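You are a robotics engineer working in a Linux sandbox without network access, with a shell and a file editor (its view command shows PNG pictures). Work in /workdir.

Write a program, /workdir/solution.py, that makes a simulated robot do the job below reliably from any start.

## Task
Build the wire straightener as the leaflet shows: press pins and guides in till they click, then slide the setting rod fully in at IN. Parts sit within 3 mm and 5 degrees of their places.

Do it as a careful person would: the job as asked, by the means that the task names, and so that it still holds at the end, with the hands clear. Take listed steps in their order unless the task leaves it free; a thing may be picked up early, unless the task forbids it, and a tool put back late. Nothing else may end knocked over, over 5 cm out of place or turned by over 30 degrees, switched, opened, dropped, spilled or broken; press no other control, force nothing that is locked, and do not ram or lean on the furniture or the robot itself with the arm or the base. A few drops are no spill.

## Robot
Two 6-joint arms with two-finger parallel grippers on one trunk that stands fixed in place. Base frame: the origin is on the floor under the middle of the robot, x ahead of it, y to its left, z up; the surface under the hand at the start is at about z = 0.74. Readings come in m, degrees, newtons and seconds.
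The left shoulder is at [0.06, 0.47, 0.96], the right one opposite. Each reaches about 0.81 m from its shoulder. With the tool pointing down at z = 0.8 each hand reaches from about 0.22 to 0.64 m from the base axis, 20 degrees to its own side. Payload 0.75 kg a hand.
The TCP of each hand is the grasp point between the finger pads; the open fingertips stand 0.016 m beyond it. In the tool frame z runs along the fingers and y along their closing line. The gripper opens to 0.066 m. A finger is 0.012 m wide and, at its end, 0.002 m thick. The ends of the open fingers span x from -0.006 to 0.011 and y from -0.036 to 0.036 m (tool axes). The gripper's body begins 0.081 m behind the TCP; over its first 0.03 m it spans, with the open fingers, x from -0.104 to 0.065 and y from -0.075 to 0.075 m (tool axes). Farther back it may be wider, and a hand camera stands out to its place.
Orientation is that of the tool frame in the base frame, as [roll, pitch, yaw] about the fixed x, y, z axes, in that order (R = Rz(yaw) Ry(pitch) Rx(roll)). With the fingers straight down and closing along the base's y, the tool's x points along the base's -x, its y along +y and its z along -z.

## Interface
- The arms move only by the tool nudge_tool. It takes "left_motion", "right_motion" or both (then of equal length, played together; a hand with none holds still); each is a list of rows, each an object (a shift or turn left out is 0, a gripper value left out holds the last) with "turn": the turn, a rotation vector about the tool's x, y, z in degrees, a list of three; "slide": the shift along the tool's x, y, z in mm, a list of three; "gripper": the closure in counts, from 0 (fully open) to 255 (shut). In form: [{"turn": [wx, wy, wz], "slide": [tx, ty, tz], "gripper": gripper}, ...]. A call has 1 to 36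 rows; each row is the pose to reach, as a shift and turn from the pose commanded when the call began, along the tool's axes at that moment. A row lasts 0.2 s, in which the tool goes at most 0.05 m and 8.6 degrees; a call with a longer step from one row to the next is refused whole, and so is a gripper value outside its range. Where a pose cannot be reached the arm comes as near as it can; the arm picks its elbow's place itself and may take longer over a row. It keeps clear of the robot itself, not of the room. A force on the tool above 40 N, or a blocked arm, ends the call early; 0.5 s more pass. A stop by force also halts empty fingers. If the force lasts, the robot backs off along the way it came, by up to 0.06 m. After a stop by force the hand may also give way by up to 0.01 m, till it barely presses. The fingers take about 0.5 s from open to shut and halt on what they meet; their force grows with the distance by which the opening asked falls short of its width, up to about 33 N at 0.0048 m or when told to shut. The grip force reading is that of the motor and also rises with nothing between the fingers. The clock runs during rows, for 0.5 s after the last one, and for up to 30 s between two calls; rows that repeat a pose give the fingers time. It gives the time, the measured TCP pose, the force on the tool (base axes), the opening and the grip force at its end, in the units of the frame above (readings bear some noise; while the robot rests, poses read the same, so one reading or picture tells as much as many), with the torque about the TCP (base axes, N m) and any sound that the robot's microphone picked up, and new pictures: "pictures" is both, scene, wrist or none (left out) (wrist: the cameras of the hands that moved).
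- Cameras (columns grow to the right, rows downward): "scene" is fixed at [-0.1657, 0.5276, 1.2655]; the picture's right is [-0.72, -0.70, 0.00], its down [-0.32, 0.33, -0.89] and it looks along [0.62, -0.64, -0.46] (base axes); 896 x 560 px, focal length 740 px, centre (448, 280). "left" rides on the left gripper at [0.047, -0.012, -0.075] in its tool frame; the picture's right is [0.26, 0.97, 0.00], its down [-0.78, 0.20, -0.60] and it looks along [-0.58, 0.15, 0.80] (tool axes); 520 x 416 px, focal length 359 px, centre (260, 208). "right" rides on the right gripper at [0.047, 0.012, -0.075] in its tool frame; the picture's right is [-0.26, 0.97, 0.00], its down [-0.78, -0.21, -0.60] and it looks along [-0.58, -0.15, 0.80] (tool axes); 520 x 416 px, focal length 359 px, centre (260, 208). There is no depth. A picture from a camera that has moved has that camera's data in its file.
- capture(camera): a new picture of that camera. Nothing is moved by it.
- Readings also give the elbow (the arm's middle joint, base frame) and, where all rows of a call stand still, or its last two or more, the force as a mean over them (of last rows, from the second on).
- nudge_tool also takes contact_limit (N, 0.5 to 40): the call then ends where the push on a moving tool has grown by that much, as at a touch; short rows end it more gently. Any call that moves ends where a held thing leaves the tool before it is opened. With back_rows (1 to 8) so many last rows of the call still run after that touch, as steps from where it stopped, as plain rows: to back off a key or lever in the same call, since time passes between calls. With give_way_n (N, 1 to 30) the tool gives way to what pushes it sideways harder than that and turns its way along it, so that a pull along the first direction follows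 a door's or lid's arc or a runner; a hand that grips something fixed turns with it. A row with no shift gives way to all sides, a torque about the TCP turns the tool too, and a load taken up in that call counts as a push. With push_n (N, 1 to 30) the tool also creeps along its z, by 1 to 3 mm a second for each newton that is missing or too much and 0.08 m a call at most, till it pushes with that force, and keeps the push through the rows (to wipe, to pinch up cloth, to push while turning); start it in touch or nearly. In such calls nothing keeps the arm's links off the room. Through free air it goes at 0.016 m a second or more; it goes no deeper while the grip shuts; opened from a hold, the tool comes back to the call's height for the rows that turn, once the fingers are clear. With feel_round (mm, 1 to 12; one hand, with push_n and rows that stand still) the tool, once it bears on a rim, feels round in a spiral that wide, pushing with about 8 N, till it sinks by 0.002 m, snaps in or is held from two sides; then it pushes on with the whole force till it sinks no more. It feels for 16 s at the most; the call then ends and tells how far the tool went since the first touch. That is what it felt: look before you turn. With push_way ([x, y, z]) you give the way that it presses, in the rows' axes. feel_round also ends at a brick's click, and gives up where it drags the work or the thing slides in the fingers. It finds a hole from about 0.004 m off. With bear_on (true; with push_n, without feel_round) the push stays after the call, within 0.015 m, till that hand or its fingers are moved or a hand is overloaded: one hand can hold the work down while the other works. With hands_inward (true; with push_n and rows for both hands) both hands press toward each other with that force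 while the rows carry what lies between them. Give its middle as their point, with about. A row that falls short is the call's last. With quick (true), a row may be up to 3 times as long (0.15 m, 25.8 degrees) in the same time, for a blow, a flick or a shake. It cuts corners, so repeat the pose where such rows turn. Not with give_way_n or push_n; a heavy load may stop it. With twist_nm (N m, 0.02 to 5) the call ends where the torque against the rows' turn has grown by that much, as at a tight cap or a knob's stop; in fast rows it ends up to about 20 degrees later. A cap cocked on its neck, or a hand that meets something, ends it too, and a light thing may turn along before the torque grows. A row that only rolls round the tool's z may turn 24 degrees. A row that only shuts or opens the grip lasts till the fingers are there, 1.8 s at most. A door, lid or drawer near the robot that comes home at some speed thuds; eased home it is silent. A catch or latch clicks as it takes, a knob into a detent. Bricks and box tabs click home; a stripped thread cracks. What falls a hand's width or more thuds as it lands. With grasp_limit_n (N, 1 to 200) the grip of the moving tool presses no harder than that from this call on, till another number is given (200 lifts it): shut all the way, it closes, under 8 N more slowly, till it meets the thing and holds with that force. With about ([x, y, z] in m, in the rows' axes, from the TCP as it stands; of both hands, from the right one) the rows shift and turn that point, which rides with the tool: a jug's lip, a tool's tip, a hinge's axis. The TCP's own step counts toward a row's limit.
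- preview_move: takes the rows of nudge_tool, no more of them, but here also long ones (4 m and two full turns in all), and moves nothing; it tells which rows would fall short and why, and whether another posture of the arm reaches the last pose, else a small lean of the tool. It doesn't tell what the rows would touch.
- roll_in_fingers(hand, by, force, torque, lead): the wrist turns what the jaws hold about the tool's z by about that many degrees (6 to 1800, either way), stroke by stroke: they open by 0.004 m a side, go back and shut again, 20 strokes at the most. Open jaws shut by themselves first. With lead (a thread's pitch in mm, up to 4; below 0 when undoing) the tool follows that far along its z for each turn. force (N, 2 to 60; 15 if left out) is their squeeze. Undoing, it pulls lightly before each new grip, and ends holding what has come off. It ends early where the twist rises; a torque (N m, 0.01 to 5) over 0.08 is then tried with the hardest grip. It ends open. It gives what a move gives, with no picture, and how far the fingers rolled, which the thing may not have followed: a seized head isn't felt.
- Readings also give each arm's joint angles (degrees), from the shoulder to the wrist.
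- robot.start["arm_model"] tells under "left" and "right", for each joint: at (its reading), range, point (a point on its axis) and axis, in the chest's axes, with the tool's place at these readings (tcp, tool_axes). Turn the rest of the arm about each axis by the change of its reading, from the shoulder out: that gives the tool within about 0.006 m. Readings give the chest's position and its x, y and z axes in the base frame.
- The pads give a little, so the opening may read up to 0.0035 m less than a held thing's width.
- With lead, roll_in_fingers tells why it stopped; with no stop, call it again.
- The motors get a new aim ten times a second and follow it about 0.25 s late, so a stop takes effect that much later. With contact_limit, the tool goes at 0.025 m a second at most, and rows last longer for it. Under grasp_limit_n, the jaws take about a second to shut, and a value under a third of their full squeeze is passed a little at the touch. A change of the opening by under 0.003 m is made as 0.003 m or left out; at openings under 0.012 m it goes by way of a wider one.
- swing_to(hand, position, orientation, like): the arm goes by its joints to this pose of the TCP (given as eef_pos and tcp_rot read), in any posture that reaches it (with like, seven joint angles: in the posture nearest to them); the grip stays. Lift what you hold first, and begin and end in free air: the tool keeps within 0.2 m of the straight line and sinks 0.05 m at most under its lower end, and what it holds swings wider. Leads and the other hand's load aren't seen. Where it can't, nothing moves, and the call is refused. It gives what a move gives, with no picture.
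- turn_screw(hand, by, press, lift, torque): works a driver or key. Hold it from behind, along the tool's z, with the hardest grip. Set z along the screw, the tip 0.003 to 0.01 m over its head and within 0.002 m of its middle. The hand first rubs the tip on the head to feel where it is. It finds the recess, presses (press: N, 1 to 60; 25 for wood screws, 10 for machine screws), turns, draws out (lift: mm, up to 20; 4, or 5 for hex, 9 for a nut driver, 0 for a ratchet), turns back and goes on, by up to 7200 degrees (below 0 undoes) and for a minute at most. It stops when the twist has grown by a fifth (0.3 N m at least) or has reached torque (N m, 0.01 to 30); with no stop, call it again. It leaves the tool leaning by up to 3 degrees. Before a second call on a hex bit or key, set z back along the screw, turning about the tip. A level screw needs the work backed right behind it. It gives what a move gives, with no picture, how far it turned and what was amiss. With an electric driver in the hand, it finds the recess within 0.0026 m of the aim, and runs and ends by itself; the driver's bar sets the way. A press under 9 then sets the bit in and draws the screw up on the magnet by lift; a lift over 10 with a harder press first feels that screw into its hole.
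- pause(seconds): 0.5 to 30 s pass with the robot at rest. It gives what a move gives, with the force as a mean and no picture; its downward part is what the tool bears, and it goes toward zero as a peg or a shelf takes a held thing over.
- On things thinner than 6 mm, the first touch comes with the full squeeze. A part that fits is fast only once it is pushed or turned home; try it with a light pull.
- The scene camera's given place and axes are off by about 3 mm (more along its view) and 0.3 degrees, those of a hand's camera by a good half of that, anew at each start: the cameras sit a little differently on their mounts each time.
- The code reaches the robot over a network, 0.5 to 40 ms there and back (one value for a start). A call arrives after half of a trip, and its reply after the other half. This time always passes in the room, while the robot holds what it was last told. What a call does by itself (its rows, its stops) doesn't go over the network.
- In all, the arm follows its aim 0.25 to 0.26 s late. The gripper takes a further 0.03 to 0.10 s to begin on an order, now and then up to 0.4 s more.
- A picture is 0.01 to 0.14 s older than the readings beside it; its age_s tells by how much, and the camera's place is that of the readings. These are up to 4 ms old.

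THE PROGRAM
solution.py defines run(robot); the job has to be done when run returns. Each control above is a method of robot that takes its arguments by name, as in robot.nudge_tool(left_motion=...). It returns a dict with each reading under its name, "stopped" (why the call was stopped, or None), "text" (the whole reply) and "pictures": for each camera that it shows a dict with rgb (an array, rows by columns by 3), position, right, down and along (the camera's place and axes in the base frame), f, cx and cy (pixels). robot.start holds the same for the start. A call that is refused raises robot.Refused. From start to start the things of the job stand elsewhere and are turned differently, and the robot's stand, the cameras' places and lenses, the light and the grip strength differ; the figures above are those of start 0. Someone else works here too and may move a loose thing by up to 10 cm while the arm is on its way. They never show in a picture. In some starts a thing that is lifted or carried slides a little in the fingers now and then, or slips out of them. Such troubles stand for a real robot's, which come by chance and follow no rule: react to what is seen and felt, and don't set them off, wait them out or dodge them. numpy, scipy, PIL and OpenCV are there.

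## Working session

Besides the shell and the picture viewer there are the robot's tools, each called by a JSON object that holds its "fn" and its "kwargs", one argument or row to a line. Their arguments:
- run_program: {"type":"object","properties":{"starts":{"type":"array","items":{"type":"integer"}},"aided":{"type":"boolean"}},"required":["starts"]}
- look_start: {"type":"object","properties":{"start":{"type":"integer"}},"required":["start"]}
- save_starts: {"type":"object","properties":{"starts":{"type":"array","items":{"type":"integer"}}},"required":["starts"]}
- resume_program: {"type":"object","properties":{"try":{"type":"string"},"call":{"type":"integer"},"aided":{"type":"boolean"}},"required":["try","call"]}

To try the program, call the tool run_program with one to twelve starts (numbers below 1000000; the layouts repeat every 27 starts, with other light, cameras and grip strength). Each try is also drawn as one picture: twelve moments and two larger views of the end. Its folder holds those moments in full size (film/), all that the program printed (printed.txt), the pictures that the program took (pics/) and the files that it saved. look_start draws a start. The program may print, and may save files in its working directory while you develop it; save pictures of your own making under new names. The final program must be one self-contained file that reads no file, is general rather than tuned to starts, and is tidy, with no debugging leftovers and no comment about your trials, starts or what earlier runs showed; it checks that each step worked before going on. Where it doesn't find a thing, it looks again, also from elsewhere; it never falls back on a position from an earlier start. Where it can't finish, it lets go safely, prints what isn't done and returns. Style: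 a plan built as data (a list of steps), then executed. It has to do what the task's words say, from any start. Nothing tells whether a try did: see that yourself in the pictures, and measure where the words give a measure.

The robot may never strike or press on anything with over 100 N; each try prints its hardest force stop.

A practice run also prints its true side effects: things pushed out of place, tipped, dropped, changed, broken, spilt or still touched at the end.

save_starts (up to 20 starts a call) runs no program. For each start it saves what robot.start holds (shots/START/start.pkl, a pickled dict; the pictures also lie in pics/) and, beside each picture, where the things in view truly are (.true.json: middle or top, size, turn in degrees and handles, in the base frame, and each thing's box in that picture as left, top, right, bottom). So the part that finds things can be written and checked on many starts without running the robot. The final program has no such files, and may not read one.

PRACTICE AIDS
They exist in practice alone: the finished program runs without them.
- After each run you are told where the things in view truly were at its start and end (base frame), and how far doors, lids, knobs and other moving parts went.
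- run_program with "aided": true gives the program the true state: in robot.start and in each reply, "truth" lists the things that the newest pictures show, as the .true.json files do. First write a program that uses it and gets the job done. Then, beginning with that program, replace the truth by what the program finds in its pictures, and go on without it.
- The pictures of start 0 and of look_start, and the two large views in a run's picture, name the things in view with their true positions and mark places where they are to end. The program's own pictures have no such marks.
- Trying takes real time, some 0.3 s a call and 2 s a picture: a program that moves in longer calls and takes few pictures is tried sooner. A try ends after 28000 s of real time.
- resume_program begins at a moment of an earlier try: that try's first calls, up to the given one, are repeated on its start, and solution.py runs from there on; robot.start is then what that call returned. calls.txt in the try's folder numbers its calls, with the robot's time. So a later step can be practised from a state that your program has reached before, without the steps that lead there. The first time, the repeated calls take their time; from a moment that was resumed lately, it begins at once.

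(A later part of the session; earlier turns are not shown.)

```bash
cd /workdir; sed -n 270,290p src/m_work.py; cat src/z_run.py src/k_eyes.py
```

```text
                     @ turn(Z, lean) @ turn(Y, tilt) @ turn(Z, -lean) @ invert(sole) @ turn(X, flip))
            offsets = lattice(*[np.arange(-8.0, 8.1, 2.0)] * 2, np.arange(-min(seat.depth, 16.0), 5.0, 2.0))
            scores = scan(model, poses, offsets, views, 1.5)
            fits += [fit(model, moved(poses[k], offsets[scores[k].argmax()]), views, LEANING, others, draws=300)
                     for k in np.argsort(-scores.max(1))[:8]]
        found = max(fits, key=lambda found: found.merit)
        log('  ASTRAY', np.array(seat.stance(invert(self.scene.bed.pose) @ found.pose)), '%.2f %d' % (found.support, found.count))  #DBG
        show('astray', views, model, found.pose, others)  #DBG
        return found

    def judge(self, seat, pose):
        """Notes from its measured pose whether a part is at home, stands proud in its seat, or lies loose."""
        scene, thing = self.scene, self.scene.fitted[seat]
        height, miss, tilt = seat.stance(invert(scene.bed.pose) @ pose)
        if height > seat.depth + 1.0 or miss > 3.0 or tilt > 14.0:
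            scene.forget(thing)
            scene.loose.append(Thing(thing.model, pose))
        else:
            level = height < seat.leeway and tilt < min(9.0, 300.0 / seat.depth)
            at_home = level and (self.presses[thing] or not seat.clicks)
            scene.put(seat, None if at_home else max(height, 0.0))


# ------------------------------------------------------------------ the job

MOST_MOVES = 28   # for one seat, with those that mend setbacks
MOST_HAULS = 12
TROUBLES = Setback, ValueError   # the latter from a fit or a posture that has no solution


@dataclass(eq=False)
class Step:
    words: str
    action: Callable   # makes one move for a seat, or for the step if it has no seats
    seats: list = ()


class Builder(Fitter):
    """Works through the steps and mends what goes wrong."""

    def __init__(self, robot):
        super().__init__(robot)
        self.done = set()        # the finished steps among those without seats
        self.moves = Counter()   # made for each seat, for each step without seats, and with the bed
        self.tugged = set()      # the seats of pins that have drawn the bed since they were last pressed

    def prepare(self, step):
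        self.survey()
        self.done.add(step)

    def make_room(self, step):
        move = self.planner.clearing()
        if move:
            self.make(move)
        else:
            self.done.add(step)

    def make(self, move):
        """Picks a part up; tells whether it is still in hand and bound for the bed."""
        log('MOVE', move.thing.model.name, move.arm.hand, move.thing.place, 'final' if move.stop is None else place_of(move.stop), 'worth %.1f' % move.worth, 'tilt %.0f' % angle_between((move.thing.pose @ move.approach)[:3, Z], -UP), 't %.0f' % self.rig.reply['time_s'])  #DBG
        self.pick(move)
        if move.stop is not None:
            self.put_down(move.stop)
        return move.stop is None

    def fetch(self, seat):
        """Makes one move toward a seat; tells whether its part is in hand now."""
        may_haul = seat.model in (GUIDE, ROD) and self.moves[BED] < MOST_HAULS
        if may_haul and self.planner.awkward(seat, self.scene.bed.pose):
            stretch = self.planner.haul()
            if stretch:
                self.haul(*stretch)
                return False
        return self.make(self.planner.plan(seat))

    def haul(self, move, beds):
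        """Draws the bed over the bench by a part that stands in it."""
        log('HAUL', move.thing.model.name, move.arm.hand, self.scene.bed.place, heading(self.scene.bed.pose[:3, X]), '->', place_of(beds[-1]), heading(beds[-1, :3, X]), 'worth %.1f' % move.worth, 'tilt %.0f' % angle_between((move.thing.pose @ move.approach)[:3, Z], -UP))  #DBG
        self.moves[BED] += 1
        arm = self.grasp(move, lambda thing, view: self.follow_bed(view)).arm
        grip = invert(self.scene.bed.pose) @ arm.tool()
        self.tugged = {PINS[0], PINS[-1]}
        came = self.rig.drag(arm, beds @ grip, PAD)
        self.scene.move_bed(arm.tool() @ invert(grip))
        self.let_go(arm, self.opening_for(arm, arm.tool(), move.width, move.thing))
        if not came:
            raise Setback("the bed does not follow the hand")
        self.find_bed()
        log('  hauled', self.scene.bed.place, heading(self.scene.bed.pose[:3, X]))  #DBG

    def stand_in(self, seat):
        """One move for an upright part; one that will not be pressed home is taken out again."""
        thing = self.scene.fitted.get(seat)
        if thing is None:
            if self.fetch(seat):
                self.set_in(seat)
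                self.park(self.other(self.rig.working))
        elif self.presses[thing] >= 3:
            self.scene.forget(thing)
            self.scene.loose.append(thing)
        elif not self.press(seat):
            raise Setback("the %s was not heard to go home" % seat.model.name)

    def confirm(self, step):
        """Presses the tugged pins again, and others too while fewer clicks have held than there are pins and guides."""
        fitted = self.scene.fitted
        seats = [seat for seat in GUIDES[::-1] + PINS if seat in fitted]
        short = self.rig.clicks < len(seats)
        due = [seat for seat in seats if seat in self.tugged or (short and self.moves[step, seat] < 2)]
        if due:
            seat = min(due, key=lambda seat: self.moves[step, seat] + 2 * (fitted[seat] in self.clicked))
            self.moves[step, seat] += 1
            self.tugged.discard(seat)
            self.press(seat)
        else:
            self.done.add(step)

    def slide_in(self, seat):
        """One move for the rod."""
        thing = self.scene.fitted.get(seat)
        if thing is None:
            if self.fetch(seat):
                self.thread(seat)
        elif self.presses[thing] >= 3 or self.scene.left(seat) > seat.way[1]:
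            self.slide_anew(seat)
        else:
            self.push_home(seat)

    def find_bed(self):
        """Looks for the bed from several sides, and all over the bench if need be; gives close pictures of it."""
        scene, before = self.scene, self.scene.bed.place
        views = self.pictures_of(before, 3)
        if not scene.refind_bed(views) and not scene.refind_bed(self.tour(scene.middle)):
            raise Setback("the bed is not to be seen")
        return self.pictures_of(scene.bed.place, 3) if length(scene.bed.place - before) > 30.0 else views

    def audit(self, views, goal):
        """Checks what stands in the bed, unless its click has held, and whether a part has fallen into the goal."""
        scene, views = self.scene, self.anchored(views)
        held = self.rig.clicks >= sum(seat.clicks for seat in scene.seated)
        certain, guess = scene.seated & set(PINS + GUIDES * held), None
        if isinstance(goal, Seat) and goal not in scene.fitted and goal.model is not ROD:
            guess = scene.fitted[goal] = Thing(goal.model, scene.bed.pose @ goal.pose @ shift(z=goal.way[0]))
        for seat, thing in reversed(list(scene.fitted.items())):
            if seat in certain or any(top.under is seat for top in scene.fitted):
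                continue
            found = self.measure(seat, views)
            if views and found.support < 0.55 and (thing is not guess or seat.model is GUIDE):
                astray = self.astray(seat, views, found.pose)
                found = astray if astray.support > max(0.6, found.support + 0.1) and astray.count > 60 else found
            if found.support > (0.62 if thing is guess else 0.48) and found.count > 25:
                scene.loose = [other for other in scene.loose
                               if other.model is not seat.model or length(other.place - place_of(found.pose)) > 12.0]
                self.judge(seat, found.pose)
            elif found.count > 40 or seat not in scene.seated:
                scene.forget(thing)

    def review(self, views, *area):
        """Brings the map of the loose parts up to date; tells whether none is lost."""
        scene = self.scene
        scene.weed(views)
        if scene.missing(ROD):
            scene.stand = scene.find_block(STAND, views, BENCH) or scene.stand
            scene.find_rod(views)
        Search(scene, views, *area).run()
        log('REVIEW missing', [scene.missing(model) for model in KIT], 'bed', scene.bed.place, heading(scene.bed.pose[:3, X]))  #DBG
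        return not any(map(scene.missing, KIT))

    def recover(self, setback, goal):
        """Comes clear after a setback and looks about, farther afield if something is lost."""
        scene, missing = self.scene, isinstance(setback, Missing)
        place, *views = setback.args if missing else [self.rig.working.point(PAD)]
        self.planner.shunned += [] if missing else self.aimed
        self.aimed = []
        self.come_clear()
        if not any(map(parked, self.arms)):
            self.park_both()
        close = self.find_bed()
        self.audit(close, goal)
        views += close + (self.pictures_of(place, 3) if length((place - scene.bed.place)[:2]) > 70.0 else [])
        if not self.review(views, place, 140.0, 0.7):
            self.review(views + self.tour(scene.middle), scene.middle, 400.0)

    def pending(self, plan):
        """What is left of the steps: a seat that is begun comes first, then the far before the near."""
        def rank(seat):
            return (seat not in self.scene.fitted, -(self.scene.bed.pose @ seat.pose)[X, 3]) if self.scene else ()

        done = self.done | (self.scene.seated if self.scene else set())
        return [(step, goal) for step in plan for goal in sorted(step.seats, key=rank) or [step] if goal not in done]

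    def execute(self, plan):
        """Works through the steps, going back to any that has come undone."""
        setback = None
        while self.pending(plan):
            step, goal = self.pending(plan)[0]
            self.moves[goal] += 1
            if self.moves[goal] > (MOST_MOVES if self.scene else 3):
                break
            try:
                if setback and self.scene:
                    self.recover(setback, goal)
                else:
                    CHECKPOINT(self, goal)  #DBG
                    step.action(self, goal)
                setback = None
            except TROUBLES as trouble:
                log('SETBACK', type(trouble).__name__, trouble.args[0])  #DBG
                setback = trouble

    def withdraw(self):
        """Leaves both hands empty and clear."""
        for _ in range(3):
            with suppress(*TROUBLES):
                if self.scene:
                    self.come_clear()
                return self.park_both()


PLAN = [Step("map the bench", Builder.prepare),
        Step("move parts away that the work would hem in", Builder.make_room),
        Step("set the five bushes into the bed", Builder.stand_in, BUSHES),
        Step("put a roller on each bush", Builder.stand_in, ROLLERS),
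        Step("press the five axle pins in till they click", Builder.stand_in, PINS),
        Step("press the two wire guides in till they click", Builder.stand_in, GUIDES),
        Step("make sure that all pins and guides have clicked", Builder.confirm),
        Step("slide the setting rod fully in at IN", Builder.slide_in, [WIRE_PATH]),
        Step("make sure that the rod has lifted no pin or guide", Builder.confirm)]


def run(robot):
    builder = Builder(robot)
    builder.execute(PLAN)
    builder.withdraw()
    left = Counter(step for step, _ in builder.pending(PLAN))
    for step, count in left.items():
        print("Not done: %s%s." % (step.words, " (%d left)" % count if len(step.seats) > 1 else ""))
    if not left:
        print("The wire straightener is built; %d of its %d pins and guides were heard to click."
              % (builder.rig.clicks, len(PINS + GUIDES)))


# ------------------------------------------------------------------ looking about

SURVEY = ((-110, 250), (10, 270), (130, 240), (140, 110), (130, -10),
          (20, 60), (10, 170), (-110, 120), (-110, -10), (30, -80))   # ahead of and aside from the middle


class Explorer:
    """Moves the arms through free air, and makes and mends the map."""

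    def __init__(self, robot):
        self.rig = Rig(robot)
        self.arms = self.rig.arms
        self.scene = self.calibration = None
        self.tints = {}
        self.unmapped = []   # room to keep out of while there is no map
        self.camera = given_camera(robot.start["pictures"]["scene"])
        self.first_views = ([self.rig.scene_view(self.camera, robot.start)]
                            + [self.look(arm, robot.start) for arm in self.arms])

    def other(self, arm):
        return self.arms[arm is self.arms[0]]

    def obstacles(self, arm):
        return (self.scene.solids() if self.scene else self.unmapped) + self.other(arm).solids()

    def travel(self, arm, goal, load=None, **options):
        """Goes to a posture by a free way."""
        if np.isnan(goal).any():
            raise Setback("out of reach")
        self.rig.resync(arm)
        path = route(arm, goal, self.obstacles(arm), load)
        if path is None:
            raise Setback("no free way for the %s arm" % arm.hand)
        return self.rig.follow(arm, path, pace=0.55 if load else 1.0, **options)

    def travel_to_best(self, arm, postures, worth, obstacles, **options):
        """Goes to the best of some postures that has a free way; gives the reply, or None if none has."""
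        for goal in postures[np.argsort(-worth)[:10]]:
            if route(arm, goal, obstacles) is not None:
                return self.travel(arm, goal, **options)
        return None

    def park(self, arm):
        if not parked(arm):
            self.travel(arm, PARKED)

    def park_both(self):
        for arm in sorted(self.arms, key=lambda arm: route(arm, PARKED, self.obstacles(arm)) is None):
            self.park(arm)

    def look(self, arm, reply=None):
        view = self.rig.hand_view(arm, reply)
        view.tint = self.tints.get(arm, view.tint)
        return view

    def view_from(self, arm, goal, load=None):
        return self.look(arm, self.travel(arm, goal, load, picture=True, rests=1))

    def pictures_of(self, place, count):
        """Slanting pictures of a place on the bench from several sides, by the nearer hand."""
        arm = min(self.arms, key=lambda arm: length(arm.shoulder - place))
        self.park(self.other(arm))
        self.rig.grip(arm, OPEN)
        target, obstacles, views = place * [1, 1, 0] + (BED_TOP + 10.0) * UP, self.obstacles(arm), []
        q = viewpoints(arm, target, 230.0, obstacles, (45, 60))
        for _ in range(count):
            apart = [angle_between(place_of(arm.camera(q)) - target, view.eye - target) for view in views]
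            worth = np.min(apart + [np.full(len(q), 60.0)], 0) - abs(q - arm.joints).max(1) / 6.0
            reply = self.travel_to_best(arm, q, worth, obstacles, picture=True, rests=1)
            views += [self.look(arm, reply)] if reply else []
        return views

    def post(self, arm, points, postures, liking):
        """Brings a hand's camera to watch points at which the other hand works in the given postures.

        `liking` rates the directions from which to look, from 0 to 1.
        """
        worker, middle = self.other(arm), points.mean(0)
        busy = [solid for q in postures for solid in worker.solids(q)]
        obstacles = self.obstacles(arm) + busy
        self.rig.grip(arm, OPEN)
        q = np.vstack([viewpoints(arm, middle, distance, obstacles, (25, 40, 55, 75))
                       for distance in (180.0, 230.0, 290.0)])
        room = np.min([solid.distance(arm.forearm(q)).min(-1) - 30.0 for solid in busy], 0)
        room = np.minimum(room, arm.gaps(arm.tool(q), OPEN, busy, 45.0))
        q, room = q[room > 25.0], room[room > 25.0]
        eyes = place_of(arm.camera(q))
        screens = worker.solids(postures[0]) + self.scene.near(middle, 200.0)
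        shown = np.mean([~np.any([solid.hides(point, eyes) for solid in screens], 0) for point in points], 0)
        across = liking(unit(eyes - middle))
        worth = across * np.sqrt(shown) - length(eyes - middle) / 600 + room / 200 - abs(q - arm.joints).max(1) / 1000
        if len(q): k = worth.argmax(); log('  post across %.2f shown %.2f at %.0f room %.0f of %d' % (across[k], shown[k], length(eyes[k] - middle), room[k], len(q)))  #DBG
        self.travel_to_best(arm, q, worth, obstacles)

    def side_view(self, worker):
        """A picture by the hand that is posted to watch the other, else by the scene camera."""
        witness = self.other(worker)
        return self.rig.scene_view(self.calibration.scene_pose()) if parked(witness) else self.look(witness)

    def tour(self, middle):
        """Pictures of the whole bench from both hands, in postures unlike each other."""
        views = []
        for arm in self.arms:
            self.park(self.other(arm))
            self.rig.grip(arm, OPEN)
            for ahead, aside in SURVEY:
                obstacles = self.obstacles(arm)
                q = viewpoints(arm, middle + [ahead, -arm.sign * aside, 10.0], 260.0, obstacles)
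                unlike = [length(q[:, 3:] - view.joints[3:]) for view in views if view.arm is arm]
                worth = (np.min(unlike + [np.full(len(q), 70.0)], 0) / 60.0
                         - 2.0 * arm.camera(q)[:, Z, Z] - abs(q - arm.joints).max(1) / 120.0)
                reply = self.travel_to_best(arm, q, worth, obstacles, picture=True, rests=1)
                views += [self.look(arm, reply)] if reply else []
            self.park(arm)
        return views

    def survey(self):
        """Calibrates on the trays and maps the bench."""
        views = list(self.first_views)
        for aside in (0.0, -25.0, 15.0):
            for arm in self.arms:
                self.rig.swing(arm, PARKED + [aside, 0, 0, 0, 0, 0])
            views.append(self.rig.scene_view(self.camera))
            trays = find_trays([view for view in views if view.arm is None])
            if trays is not None:
                break
        else:
            raise Setback("the kit trays are not to be seen")
        x, y, _ = middle = np.append(trays[:, :2].mean(0), BENCH)
        self.unmapped = [box((0, 1200), (-1200, 1200), (600, BENCH + 80)),
                         box((x + 190, 1200), (-1200, 1200), (BENCH, 1050)),
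                         box((x - 110, 1200), (-1200, y - 330), (BENCH, BENCH + 150))]
        views += self.tour(middle)
        self.calibration = Calibration(self.arms, self.camera, trays)
        used = [view for view in views if self.calibration.add(view)]
        if self.calibration.polish(views) > 0.4 or min(
                sum(view.arm is arm for view in used) for arm in self.arms) < 4:
            raise Setback("the cameras could not be calibrated")
        self.scene = self.map_bench(views)

    def map_bench(self, views):
        scene = Scene(self.calibration.tray_poses())
        bare = scene.middle + lattice(np.arange(-160, 170, 12), np.arange(-110, 111, 12), [0])
        for camera in {view.arm for view in views}:
            hues = np.vstack([sample(view.hues, view.project(bare[view.shows(bare)]) / 2)
                              for view in views if view.arm is camera])
            tint = np.median(hues, 0)
            for _ in range(3):
                tint = np.median(hues[(abs(hues - tint) < [0.15, 0.04]).all(-1)], 0)
            self.tints[camera] = tint
        for view in views:
            view.forget()
            view.tint = self.tints[view.arm]
        scene.station = scene.find_furniture(STATION, views, (-190, 305, 0), 55, np.arange(-3, 3.1, 1))
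        scene.leaflet = scene.find_furniture(LEAFLET, views, (200, 0, 0), 110, np.arange(-9, 9.1, 1.5))
        scene.bed = scene.find_block(BED, views, BED_TOP)
        scene.stand = scene.find_block(STAND, views, BENCH)
        if None in (scene.station, scene.leaflet, scene.bed, scene.stand):
            raise Setback("the bench, the leaflet, the bed or the rod's stand is not to be seen")
        scene.find_rod(views)
        Search(scene, views, scene.middle, 400.0).run()
        return scene
```

```bash
cd /workdir; cat src/c_view.py src/d_calib.py src/g_survey.py
```

```text
# ------------------------------------------------------------------ pictures

# Colours against that of the bench: warmth, greenness and the spreads of both.
PAINTS = {"bench": (0.0, 0.0, 0.06, 0.014), "blue": (-0.62, -0.048, 0.11, 0.016),
          "orange": (0.75, -0.14, 0.28, 0.026), "bronze": (0.5, -0.075, 0.25, 0.03),
          "brass": (0.35, 0.05, 0.25, 0.026), "plain": (-0.27, -0.02, 0.12, 0.02),
          "red": (1.0, -0.6, 0.4, 0.2)}
PAINT_NUMBERS = {paint: number for number, paint in enumerate(PAINTS, 1)}


def sample(image, pixels):
    """Bilinear samples of an image; zero outside it."""
    count = pixels.size // 2
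    flat = np.zeros((count + 1024 - count % 1024, 2), np.float32)
    flat[:count] = pixels.reshape(-1, 2)
    values = cv2.remap(image, flat.reshape(-1, 1024, 2), None, cv2.INTER_LINEAR)
    return values.reshape(len(flat), -1)[:count].reshape(pixels.shape[:-1] + image.shape[2:])


def blur(image, sigma):
    return cv2.GaussianBlur(image, (0, 0), sigma)


def grain(tones):
    """Edges as vectors at twice their angle, about one long whatever their contrast."""
    across, down = (cv2.Sobel(tones, -1, *order, scale=0.125) for order in ((1, 0), (0, 1)))
    xx, yy, xy = (cv2.transform(a * b, np.ones((1, 3))) for a, b in
                  ((across, across), (down, down), (across, down)))
    scale = 0.5 * (xx + yy) + 0.5 * cv2.dilate(xx + yy, np.ones((3, 3), np.uint8)) + 0.02 ** 2
    return cv2.merge([(xx - yy) / scale, 2 * xy / scale])


class View:
    """One picture with its camera and with what stood in its way."""

    def __init__(self, picture, pose, arm=None):
        self.rgb = np.ascontiguousarray(picture["rgb"])
        self.focal = float(picture["f"])
        self.centre = np.array([picture["cx"], picture["cy"]]) - 0.5
        self.size = np.array(self.rgb.shape[1::-1])
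        self.pose = pose
        self.arm = arm
        self.joints = None if arm is None else arm.joints.copy()
        self.blockers = []
        self.tint = np.zeros(2)

    @property
    def eye(self):
        return place_of(self.pose)

    def shifted(self, correction):
        """The same picture with its camera moved."""
        view = copy(self)
        view.pose, view.blockers = correction @ self.pose, [solid.at(correction) for solid in self.blockers]
        return view

    def project(self, points, pose=None):
        local = carry(invert(self.pose if pose is None else pose), points)
        return local[..., :2] / np.maximum(local[..., 2:], 1.0) * self.focal + self.centre

    def shows(self, points, others=(), border=3):
        """Which points lie in the picture with nothing in front of them."""
        pixels = self.project(points)
        seen = ((pixels > border) & (pixels < self.size - 1 - border)).all(-1)
        if not seen.any():
            return seen
        middle = points[seen].mean(0)
        extent = length(points[seen] - middle).max()
        ray = self.eye - middle
        for solids, grow in ((self.blockers, 0.7), (others, -0.3)):
            for solid in solids:
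                along = np.clip((solid.centre - middle) @ ray / (ray @ ray), 0, 1)
                if length(solid.centre - middle - along * ray) < solid.radius + extent + 1:
                    seen[seen] = ~solid.hides(self.eye, points[seen], grow)
        return seen

    def normals(self, points, tangents, pose=None):
        """Pixels of edge points and the directions across the edge there."""
        pixels = self.project(points, pose)
        along = unit(self.project(points + 0.1 * tangents, pose) - pixels)
        return pixels, np.stack([along[..., 1], -along[..., 0]], -1)

    @cached_property
    def marks(self):
        """How much each pixel looks like a thin white line on blue."""
        smooth = blur(self.rgb.astype(np.float32), 0.8)
        ground = cv2.morphologyEx(smooth, cv2.MORPH_OPEN, np.ones((7, 7), np.uint8))
        blue = (ground[..., 2] + 5) > 1.15 * (ground[..., 0] + 5)
        return np.minimum(np.log((smooth[..., 0] + 8) / (ground[..., 0] + 8)), 0.8) * blue

    @cached_property
    def tones(self):
        """Brightness and two colour contrasts, which shade changes little."""
        red, green, blue = cv2.split(cv2.log(blur(self.rgb.astype(np.float32), 0.7) + 20.0))
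        return cv2.merge([(red + green + blue) / 3, blur(2 * (red - blue), 0.6), blur(2 * green - red - blue, 0.6)])

    @cached_property
    def hues(self):
        """Warmth and greenness at half size."""
        red, green, blue = cv2.split(cv2.log(cv2.pyrDown(self.rgb.astype(np.float32)) + 6.0))
        return cv2.merge([red - blue, green - 0.6 * red - 0.4 * blue])

    @cached_property
    def paints(self):
        """The number of the likeliest paint at half size; zero where the robot is in the way."""
        table = np.array(list(PAINTS.values()), np.float32)
        misfit = ((self.hues - self.tint.astype(np.float32))[:, :, None] - table[:, :2]) / table[:, 2:]
        paints = 1 + (3 * np.log1p((misfit ** 2).sum(-1) / 4) + np.log(table[:, 2:].prod(-1))).argmin(-1)
        rows, columns = np.mgrid[4:self.size[1]:8, 4:self.size[0]:8]
        rays = np.stack([columns - self.centre[0], rows - self.centre[1], 0 * rows + self.focal], -1)
        ends = carry(self.pose, 1000.0 * unit(rays.reshape(-1, 3)))
        hidden = np.any([solid.hides(self.eye, ends, 1.0) for solid in self.blockers], 0)
        hidden = cv2.resize(hidden.reshape(rows.shape).astype(np.uint8), paints.shape[::-1])
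        return (paints * (hidden == 0)).astype(np.uint8)

    def paint_at(self, points):
        return sample(self.paints, np.rint(self.project(points) / 2))

    @cached_property
    def grains(self):
        """The picture's edges at full, half and quarter size."""
        half = cv2.pyrDown(self.tones)
        return [grain(blur(self.tones, 0.6)), grain(half), grain(cv2.pyrDown(half))]

    def agreement(self, pixels, normals, slack=0.0):
        """How well the picture's edges run across these normals, within `slack` pixels or so."""
        level = int(slack > 2.0) + int(slack > 4.0)
        seen, wanted = sample(self.grains[level], pixels / 2 ** level), doubled(normals)
        return seen[..., 0] * wanted[..., 0] + seen[..., 1] * wanted[..., 1]

    def edge_search(self, pixels, normals, reach):
        """Offsets to the clearest edge near each pixel, and how well it runs as expected."""
        offsets = np.arange(-reach - 0.5, reach + 0.6, 0.5)
        places = pixels[:, None] + offsets[:, None] * normals[:, None]
        across = 0.5 * normals[:, None]
        tones = sample(self.tones, places + across) - sample(self.tones, places - across)
        offset, height = crest(length(tones), offsets, np.exp(-0.8 * (offsets / reach) ** 2))
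        return offset, (height > 0) * self.agreement(pixels + offset[:, None] * normals, normals)

    def forget(self):
        """Frees the images derived from the picture."""
        for name in ("marks", "tones", "grains", "hues", "paints"):
            self.__dict__.pop(name, None)


class Grid:
    """A level grid over the bench, with a border so that patterns may reach past its ends."""

    def __init__(self, xs, ys, step, border):
        self.step, self.border = step, int(border / step) + 1
        margin = self.border * step
        self.xs, self.ys = (np.arange(low - margin, high + margin, step) for low, high in (xs, ys))

    def points(self, z):
        return lattice(self.xs, self.ys, [z]).reshape(len(self.xs), len(self.ys), 3)

    def match(self, image, pattern, yaws, weights=None):
        """The best mean that a flat pattern of points collects from an image, and its (x, y, yaw)."""
        weights = np.ones(len(pattern)) if weights is None else weights
        rows, columns = np.array(image.shape) - 2 * self.border
        best = (-np.inf, None)
        for yaw in yaws:
            cells = np.rint(carry(turn(Z, yaw), pattern[:, :3])[:, :2] / self.step).astype(int)
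            total = np.zeros((rows, columns), np.float32)
            for (i, j), weight in zip(cells + self.border, weights / len(pattern)):
                cv2.scaleAdd(image[i:i + rows, j:j + columns], weight, total, total)
            i, j = np.unravel_index(total.argmax(), total.shape)
            if total[i, j] > best[0]:
                best = (total[i, j], (self.xs[i + self.border], self.ys[j + self.border], yaw))
        return best


def doubled(directions):
    """Unit vectors at twice the angle, which are the same for opposite directions."""
    x, y = directions[..., 0], directions[..., 1]
    return np.stack([x * x - y * y, 2 * x * y], -1)


def crest(profiles, offsets, liking=None):
    """Place and height of the highest crest in each profile; height zero where there is none."""
    inner = profiles[:, 1:-1]
    crests = np.where((inner >= profiles[:, :-2]) & (inner > profiles[:, 2:]), inner, 0.0)
    best = (crests if liking is None else crests * liking[1:-1]).argmax(1)
    rows = np.arange(len(profiles))
    before, top, after = (profiles[rows, best + k] for k in range(3))
    between = 0.5 * (before - after) / np.minimum(before - 2 * top + after, -1e-9)
    return offsets[best + 1] + np.clip(between, -1, 1) * (offsets[1] - offsets[0]), crests[rows, best]


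def circle(x, y, z, radius, count):
    """Points and tangents of a level circle."""
    angle = (np.arange(count) + 0.5) * 2 * np.pi / count
    cos, sin, zero = np.cos(angle), np.sin(angle), np.zeros(count)
    return np.stack([x + radius * cos, y + radius * sin, z + zero, -sin, cos, zero], -1)


def line(a, b, count):
    """Points and tangents of a straight edge, clear of its ends."""
    a, b = np.array(a, float), np.array(b, float)
    points = a + (np.arange(count)[:, None] + 0.7) / (count + 0.4) * (b - a)
    return np.hstack([points, np.tile(unit(b - a), (count, 1))])


def rectangle(x, y, z, half_x, half_y, step):
    corners = [(x + i * half_x, y + j * half_y, z) for i, j in ((1, 1), (-1, 1), (-1, -1), (1, -1))]
    return np.vstack([line(a, b, max(2, round(length(np.subtract(a, b)) / step)))
                      for a, b in zip(corners, corners[1:] + corners[:1])])


def posed(pose, edges):
    """Points and tangents of edges, carried by a pose."""
    return carry(pose, edges[:, :3]), edges[:, 3:6] @ np.swapaxes(pose[..., :3, :3], -1, -2)


# ------------------------------------------------------------------ calibration

TRAY_TOP = BENCH + 16.0
TRAY_SIZES = ((150.0, 66.0), (124.0, 66.0))
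PIN_SOCKETS = [(62.0 * i, 33.0 * j) for i, j in ((0.5, 1), (-0.5, 1), (-1.5, 1), (-0.5, -1), (-1.5, -1))]
TRAY_MARKS = (
    np.vstack([circle(60 * i, 33 * j, 0, 19.23 if (i % 2 == 0) == (j > 0) else 10.18, 24)
               for i in range(-2, 3) for j in (-1, 1)]),
    np.vstack([circle(x, y, 0, 13.2, 24) for x, y in PIN_SOCKETS]
              + [rectangle(62 * i, 33 * j, 0, 11.3, 8.25, 4) for i, j in ((1.5, 1), (0.5, -1))]))


def find_trays(views):
    """Places (x, y, yaw) of the two kit trays from their marks, or None."""
    grid = Grid((200.0, 750.0), (-560.0, 560.0), 2.5, 170.0)
    plane = grid.points(TRAY_TOP)
    lines = np.max([sample(view.marks, view.project(plane)) for view in views], 0)
    lines = blur(np.minimum(lines, 0.4), 1.0)
    lines -= blur(lines, 3.5)
    matches = [grid.match(lines, marks[::2], np.arange(-40.0, 40.1, 2.0)) for marks in TRAY_MARKS]
    if min(score for score, _ in matches) < 0.015:
        return None
    return np.array([place for _, place in matches])


class Calibration:
    """Fits joint zeros, arm feet, camera mounts and tray places to sightings of the marks."""

    SPREAD = np.concatenate([ERROR_SPREAD, ERROR_SPREAD, [3, 3, 3, 0.3, 0.3, 0.3], [4, 4, 2] * 2])

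    def __init__(self, arms, scene_pose, trays):
        self.arms, self.given_scene, self.rough_trays = arms, scene_pose, trays
        self.values = np.zeros(len(self.SPREAD))
        self.covariance = np.diag(self.SPREAD ** 2.0)
        self.sightings = {}

    def tray_poses(self, values=None):
        values = self.values if values is None else values
        places = self.rough_trays + values[..., 42:].reshape(values.shape[:-1] + (2, 3))
        return flat_pose(places[..., 0], places[..., 1], TRAY_TOP, places[..., 2])

    def scene_pose(self, values=None):
        return self.given_scene @ twist((self.values if values is None else values)[..., 36:42])

    def camera(self, view, values):
        if view.arm is None:
            return self.scene_pose(values)
        first = 18 * self.arms.index(view.arm)
        return view.arm.camera(view.joints, values[..., first:first + 18])

    def mark_points(self, values):
        trays = self.tray_poses(values)
        pairs = [posed(trays[..., k, :, :], marks) for k, marks in enumerate(TRAY_MARKS)]
        return tuple(np.concatenate(arrays, -2) for arrays in zip(*pairs))

    def sight(self, view, values, reach):
        """The marks found within `reach` pixels of where these values put them."""
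        pixels, normals = view.normals(*self.mark_points(values), self.camera(view, values))
        offsets = np.arange(-reach, reach + 0.1, 0.5)
        profiles = sample(view.marks, pixels[:, None] + offsets[:, None] * normals[:, None])
        offset, height = crest(cv2.GaussianBlur(profiles, (7, 1), 1.5), offsets)
        found = height > 0.15
        return found, (pixels + offset[:, None] * normals)[found], normals[found]

    def misfit(self, sightings, values):
        points = self.mark_points(values)[0]
        return np.concatenate([
            ((view.project(points[..., found, :], self.camera(view, values)) - pixels) * normals).sum(-1)
            for view, (found, pixels, normals) in sightings.items()], -1)

    def add(self, view):
        """Finds the marks in a new picture, within what is still uncertain, and refits."""
        root = 2.0 * np.linalg.cholesky(self.covariance)
        draws = np.random.default_rng(0).normal(size=(1500, len(self.values))) * 0.6
        draws[:300] *= np.linspace(0, 1, 300)[:, None]
        guesses = self.values + draws @ root.T
        points = self.mark_points(self.values)[0][::2]
        scores = sample(blur(view.marks, 3.0), view.project(points, self.camera(view, guesses))).sum(1)
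        best, sighting = 40, None
        for draw in draws[np.argsort(-scores)[:4]]:
            for reach in (10, 6, 3, 2.5):
                seen = {view: self.sight(view, self.values + root @ draw, reach)}
                draw, _, misfit = solve(lambda rows: self.misfit(seen, self.values + rows @ root.T),
                                        np.ones(len(draw)), draw, reach / 5, 2)
            if (abs(misfit) < 0.5).sum() > best:
                best, sighting = (abs(misfit) < 0.5).sum(), seen
                start = self.values + root @ draw
        if sighting is not None:
            self.sightings.update(sighting)
            self.refit(start, 2)
        return sighting is not None

    def refit(self, start, rounds):
        self.values, self.covariance, misfit = solve(
            lambda rows: self.misfit(self.sightings, rows), self.SPREAD, start, 0.5, rounds)
        for k, arm in enumerate(self.arms):
            arm.errors = self.values[18 * k:18 * k + 18]
        return misfit

    def polish(self, views):
        """Sights all pictures anew with the fitted values and gives them their true poses."""
        self.sightings = {view: self.sight(view, self.values, 2.5) for view in views}
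        misfit = self.refit(self.values, 4)
        for view in views:
            view.pose = self.camera(view, self.values)
        return np.median(abs(misfit))


# ------------------------------------------------------------------ ways and viewpoints

PARKED = np.array([8.0, -8.0, 108.0, 0.0, 80.0, 0.0])


def parked(arm):
    return abs(arm.joints - PARKED).max() < 5.0


def raised(arm, q, lift, aside=0.0):
    """The posture with the tool higher and a little nearer to the shoulder."""
    pose = arm.tool(q)
    inward = unit((arm.shoulder - place_of(pose)) * [1, 1, 0])
    higher = arm.joints_for(moved(pose, lift * (UP + 0.3 * inward + aside * np.cross(UP, inward))))
    higher[4] = min(higher[4], max(q[4], 95.0))   # bent further, the hand may meet the forearm
    return higher


def level_ways(arm, goal):
    """Lists of postures that take the tool to the goal along a straight line, the lowest first."""
    shares = np.linspace(0, 1, 7)
    poses = arm.tool(resampled([arm.joints, goal], shares))
    line = resampled(place_of(poses[[0, -1]]), shares)
    for lift in (0.0, 12.0, 25.0, 40.0, 60.0):
        line[:, Z] = place_of(poses[[0, -1]])[:, Z].max() + lift
        yield [*arm.joints_for(moved(poses, line - place_of(poses))), goal], 9.0


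def ways(arm, goal):
    """Lists of postures that end at the goal, the straightest first, each with the room it should have."""
    ends = arm.joints, goal
    yield [goal], 14.0
    for lift in (25, 60, 100, 150):
        first, last = (raised(arm, q, lift) for q in ends)
        yield [first, last, goal], 14.0
        yield [first, raised(arm, sum(ends) / 2, 1.5 * lift + 30), last, goal], 14.0
    for lift, aside, other_side in product((60, 25, 120), (0.0, -0.4, 0.4), (0.0, -0.4, 0.4)):
        first, last = raised(arm, arm.joints, lift, aside), raised(arm, goal, lift, other_side)
        high = [np.append(raised(arm, q, 150.0)[:3], [q[3], min(q[4], 70.0), q[5]]) for q in ends]
        yield [first, *high, last, goal], 8.0
        yield [first, PARKED, last, goal], 8.0


def route(arm, goal, obstacles, load=None):
    """Postures that lead to the goal through free air, or None; a load is kept low."""
    def gaps(postures):
        poses = arm.tool(postures)
        gap = arm.gaps(poses, arm.opening, obstacles)
        return gap if load is None else np.minimum(gap, load.gaps(poses, obstacles))

    ends = gaps(np.array([arm.joints, goal]))
    for path, room in chain(level_ways(arm, goal) if load else (), ways(arm, goal)):
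        way = densely(np.vstack([arm.joints, path]))
        fine = arm.can_take(way, -5.0)
        if (arm.leeway(np.array(path))[:-1] > -4).all() and fine[fine.argmax():].all():
            travelled = np.concatenate([[0], np.cumsum(strides(arm.tool(way)))]) * ROW_SHIFT
            near_ends = ends[:, None] - 14.0 / room + room / 100 * np.array([travelled, travelled[-1] - travelled])
            if (gaps(way) >= np.minimum(room, near_ends.min(0))).all():
    return None


def viewpoints(arm, target, distance, obstacles, elevations=(45, 60, 75)):
    """Postures from which the hand's camera looks at a point."""
    azimuth, elevation, roll = combinations(np.arange(0, 360, 20), elevations, np.arange(0, 360, 20))
    cameras = shift(*target) @ turn(Z, azimuth) @ turn(Y, 90 + elevation) @ turn(Z, roll) @ shift(z=-distance)
    tools = cameras @ invert(arm.lens())
    q = arm.joints_for(tools)
    fine = arm.can_take(q, 4.0)
    fine[fine] = arm.gaps(tools[fine], OPEN, obstacles) > 12.0
    return q[fine]
```

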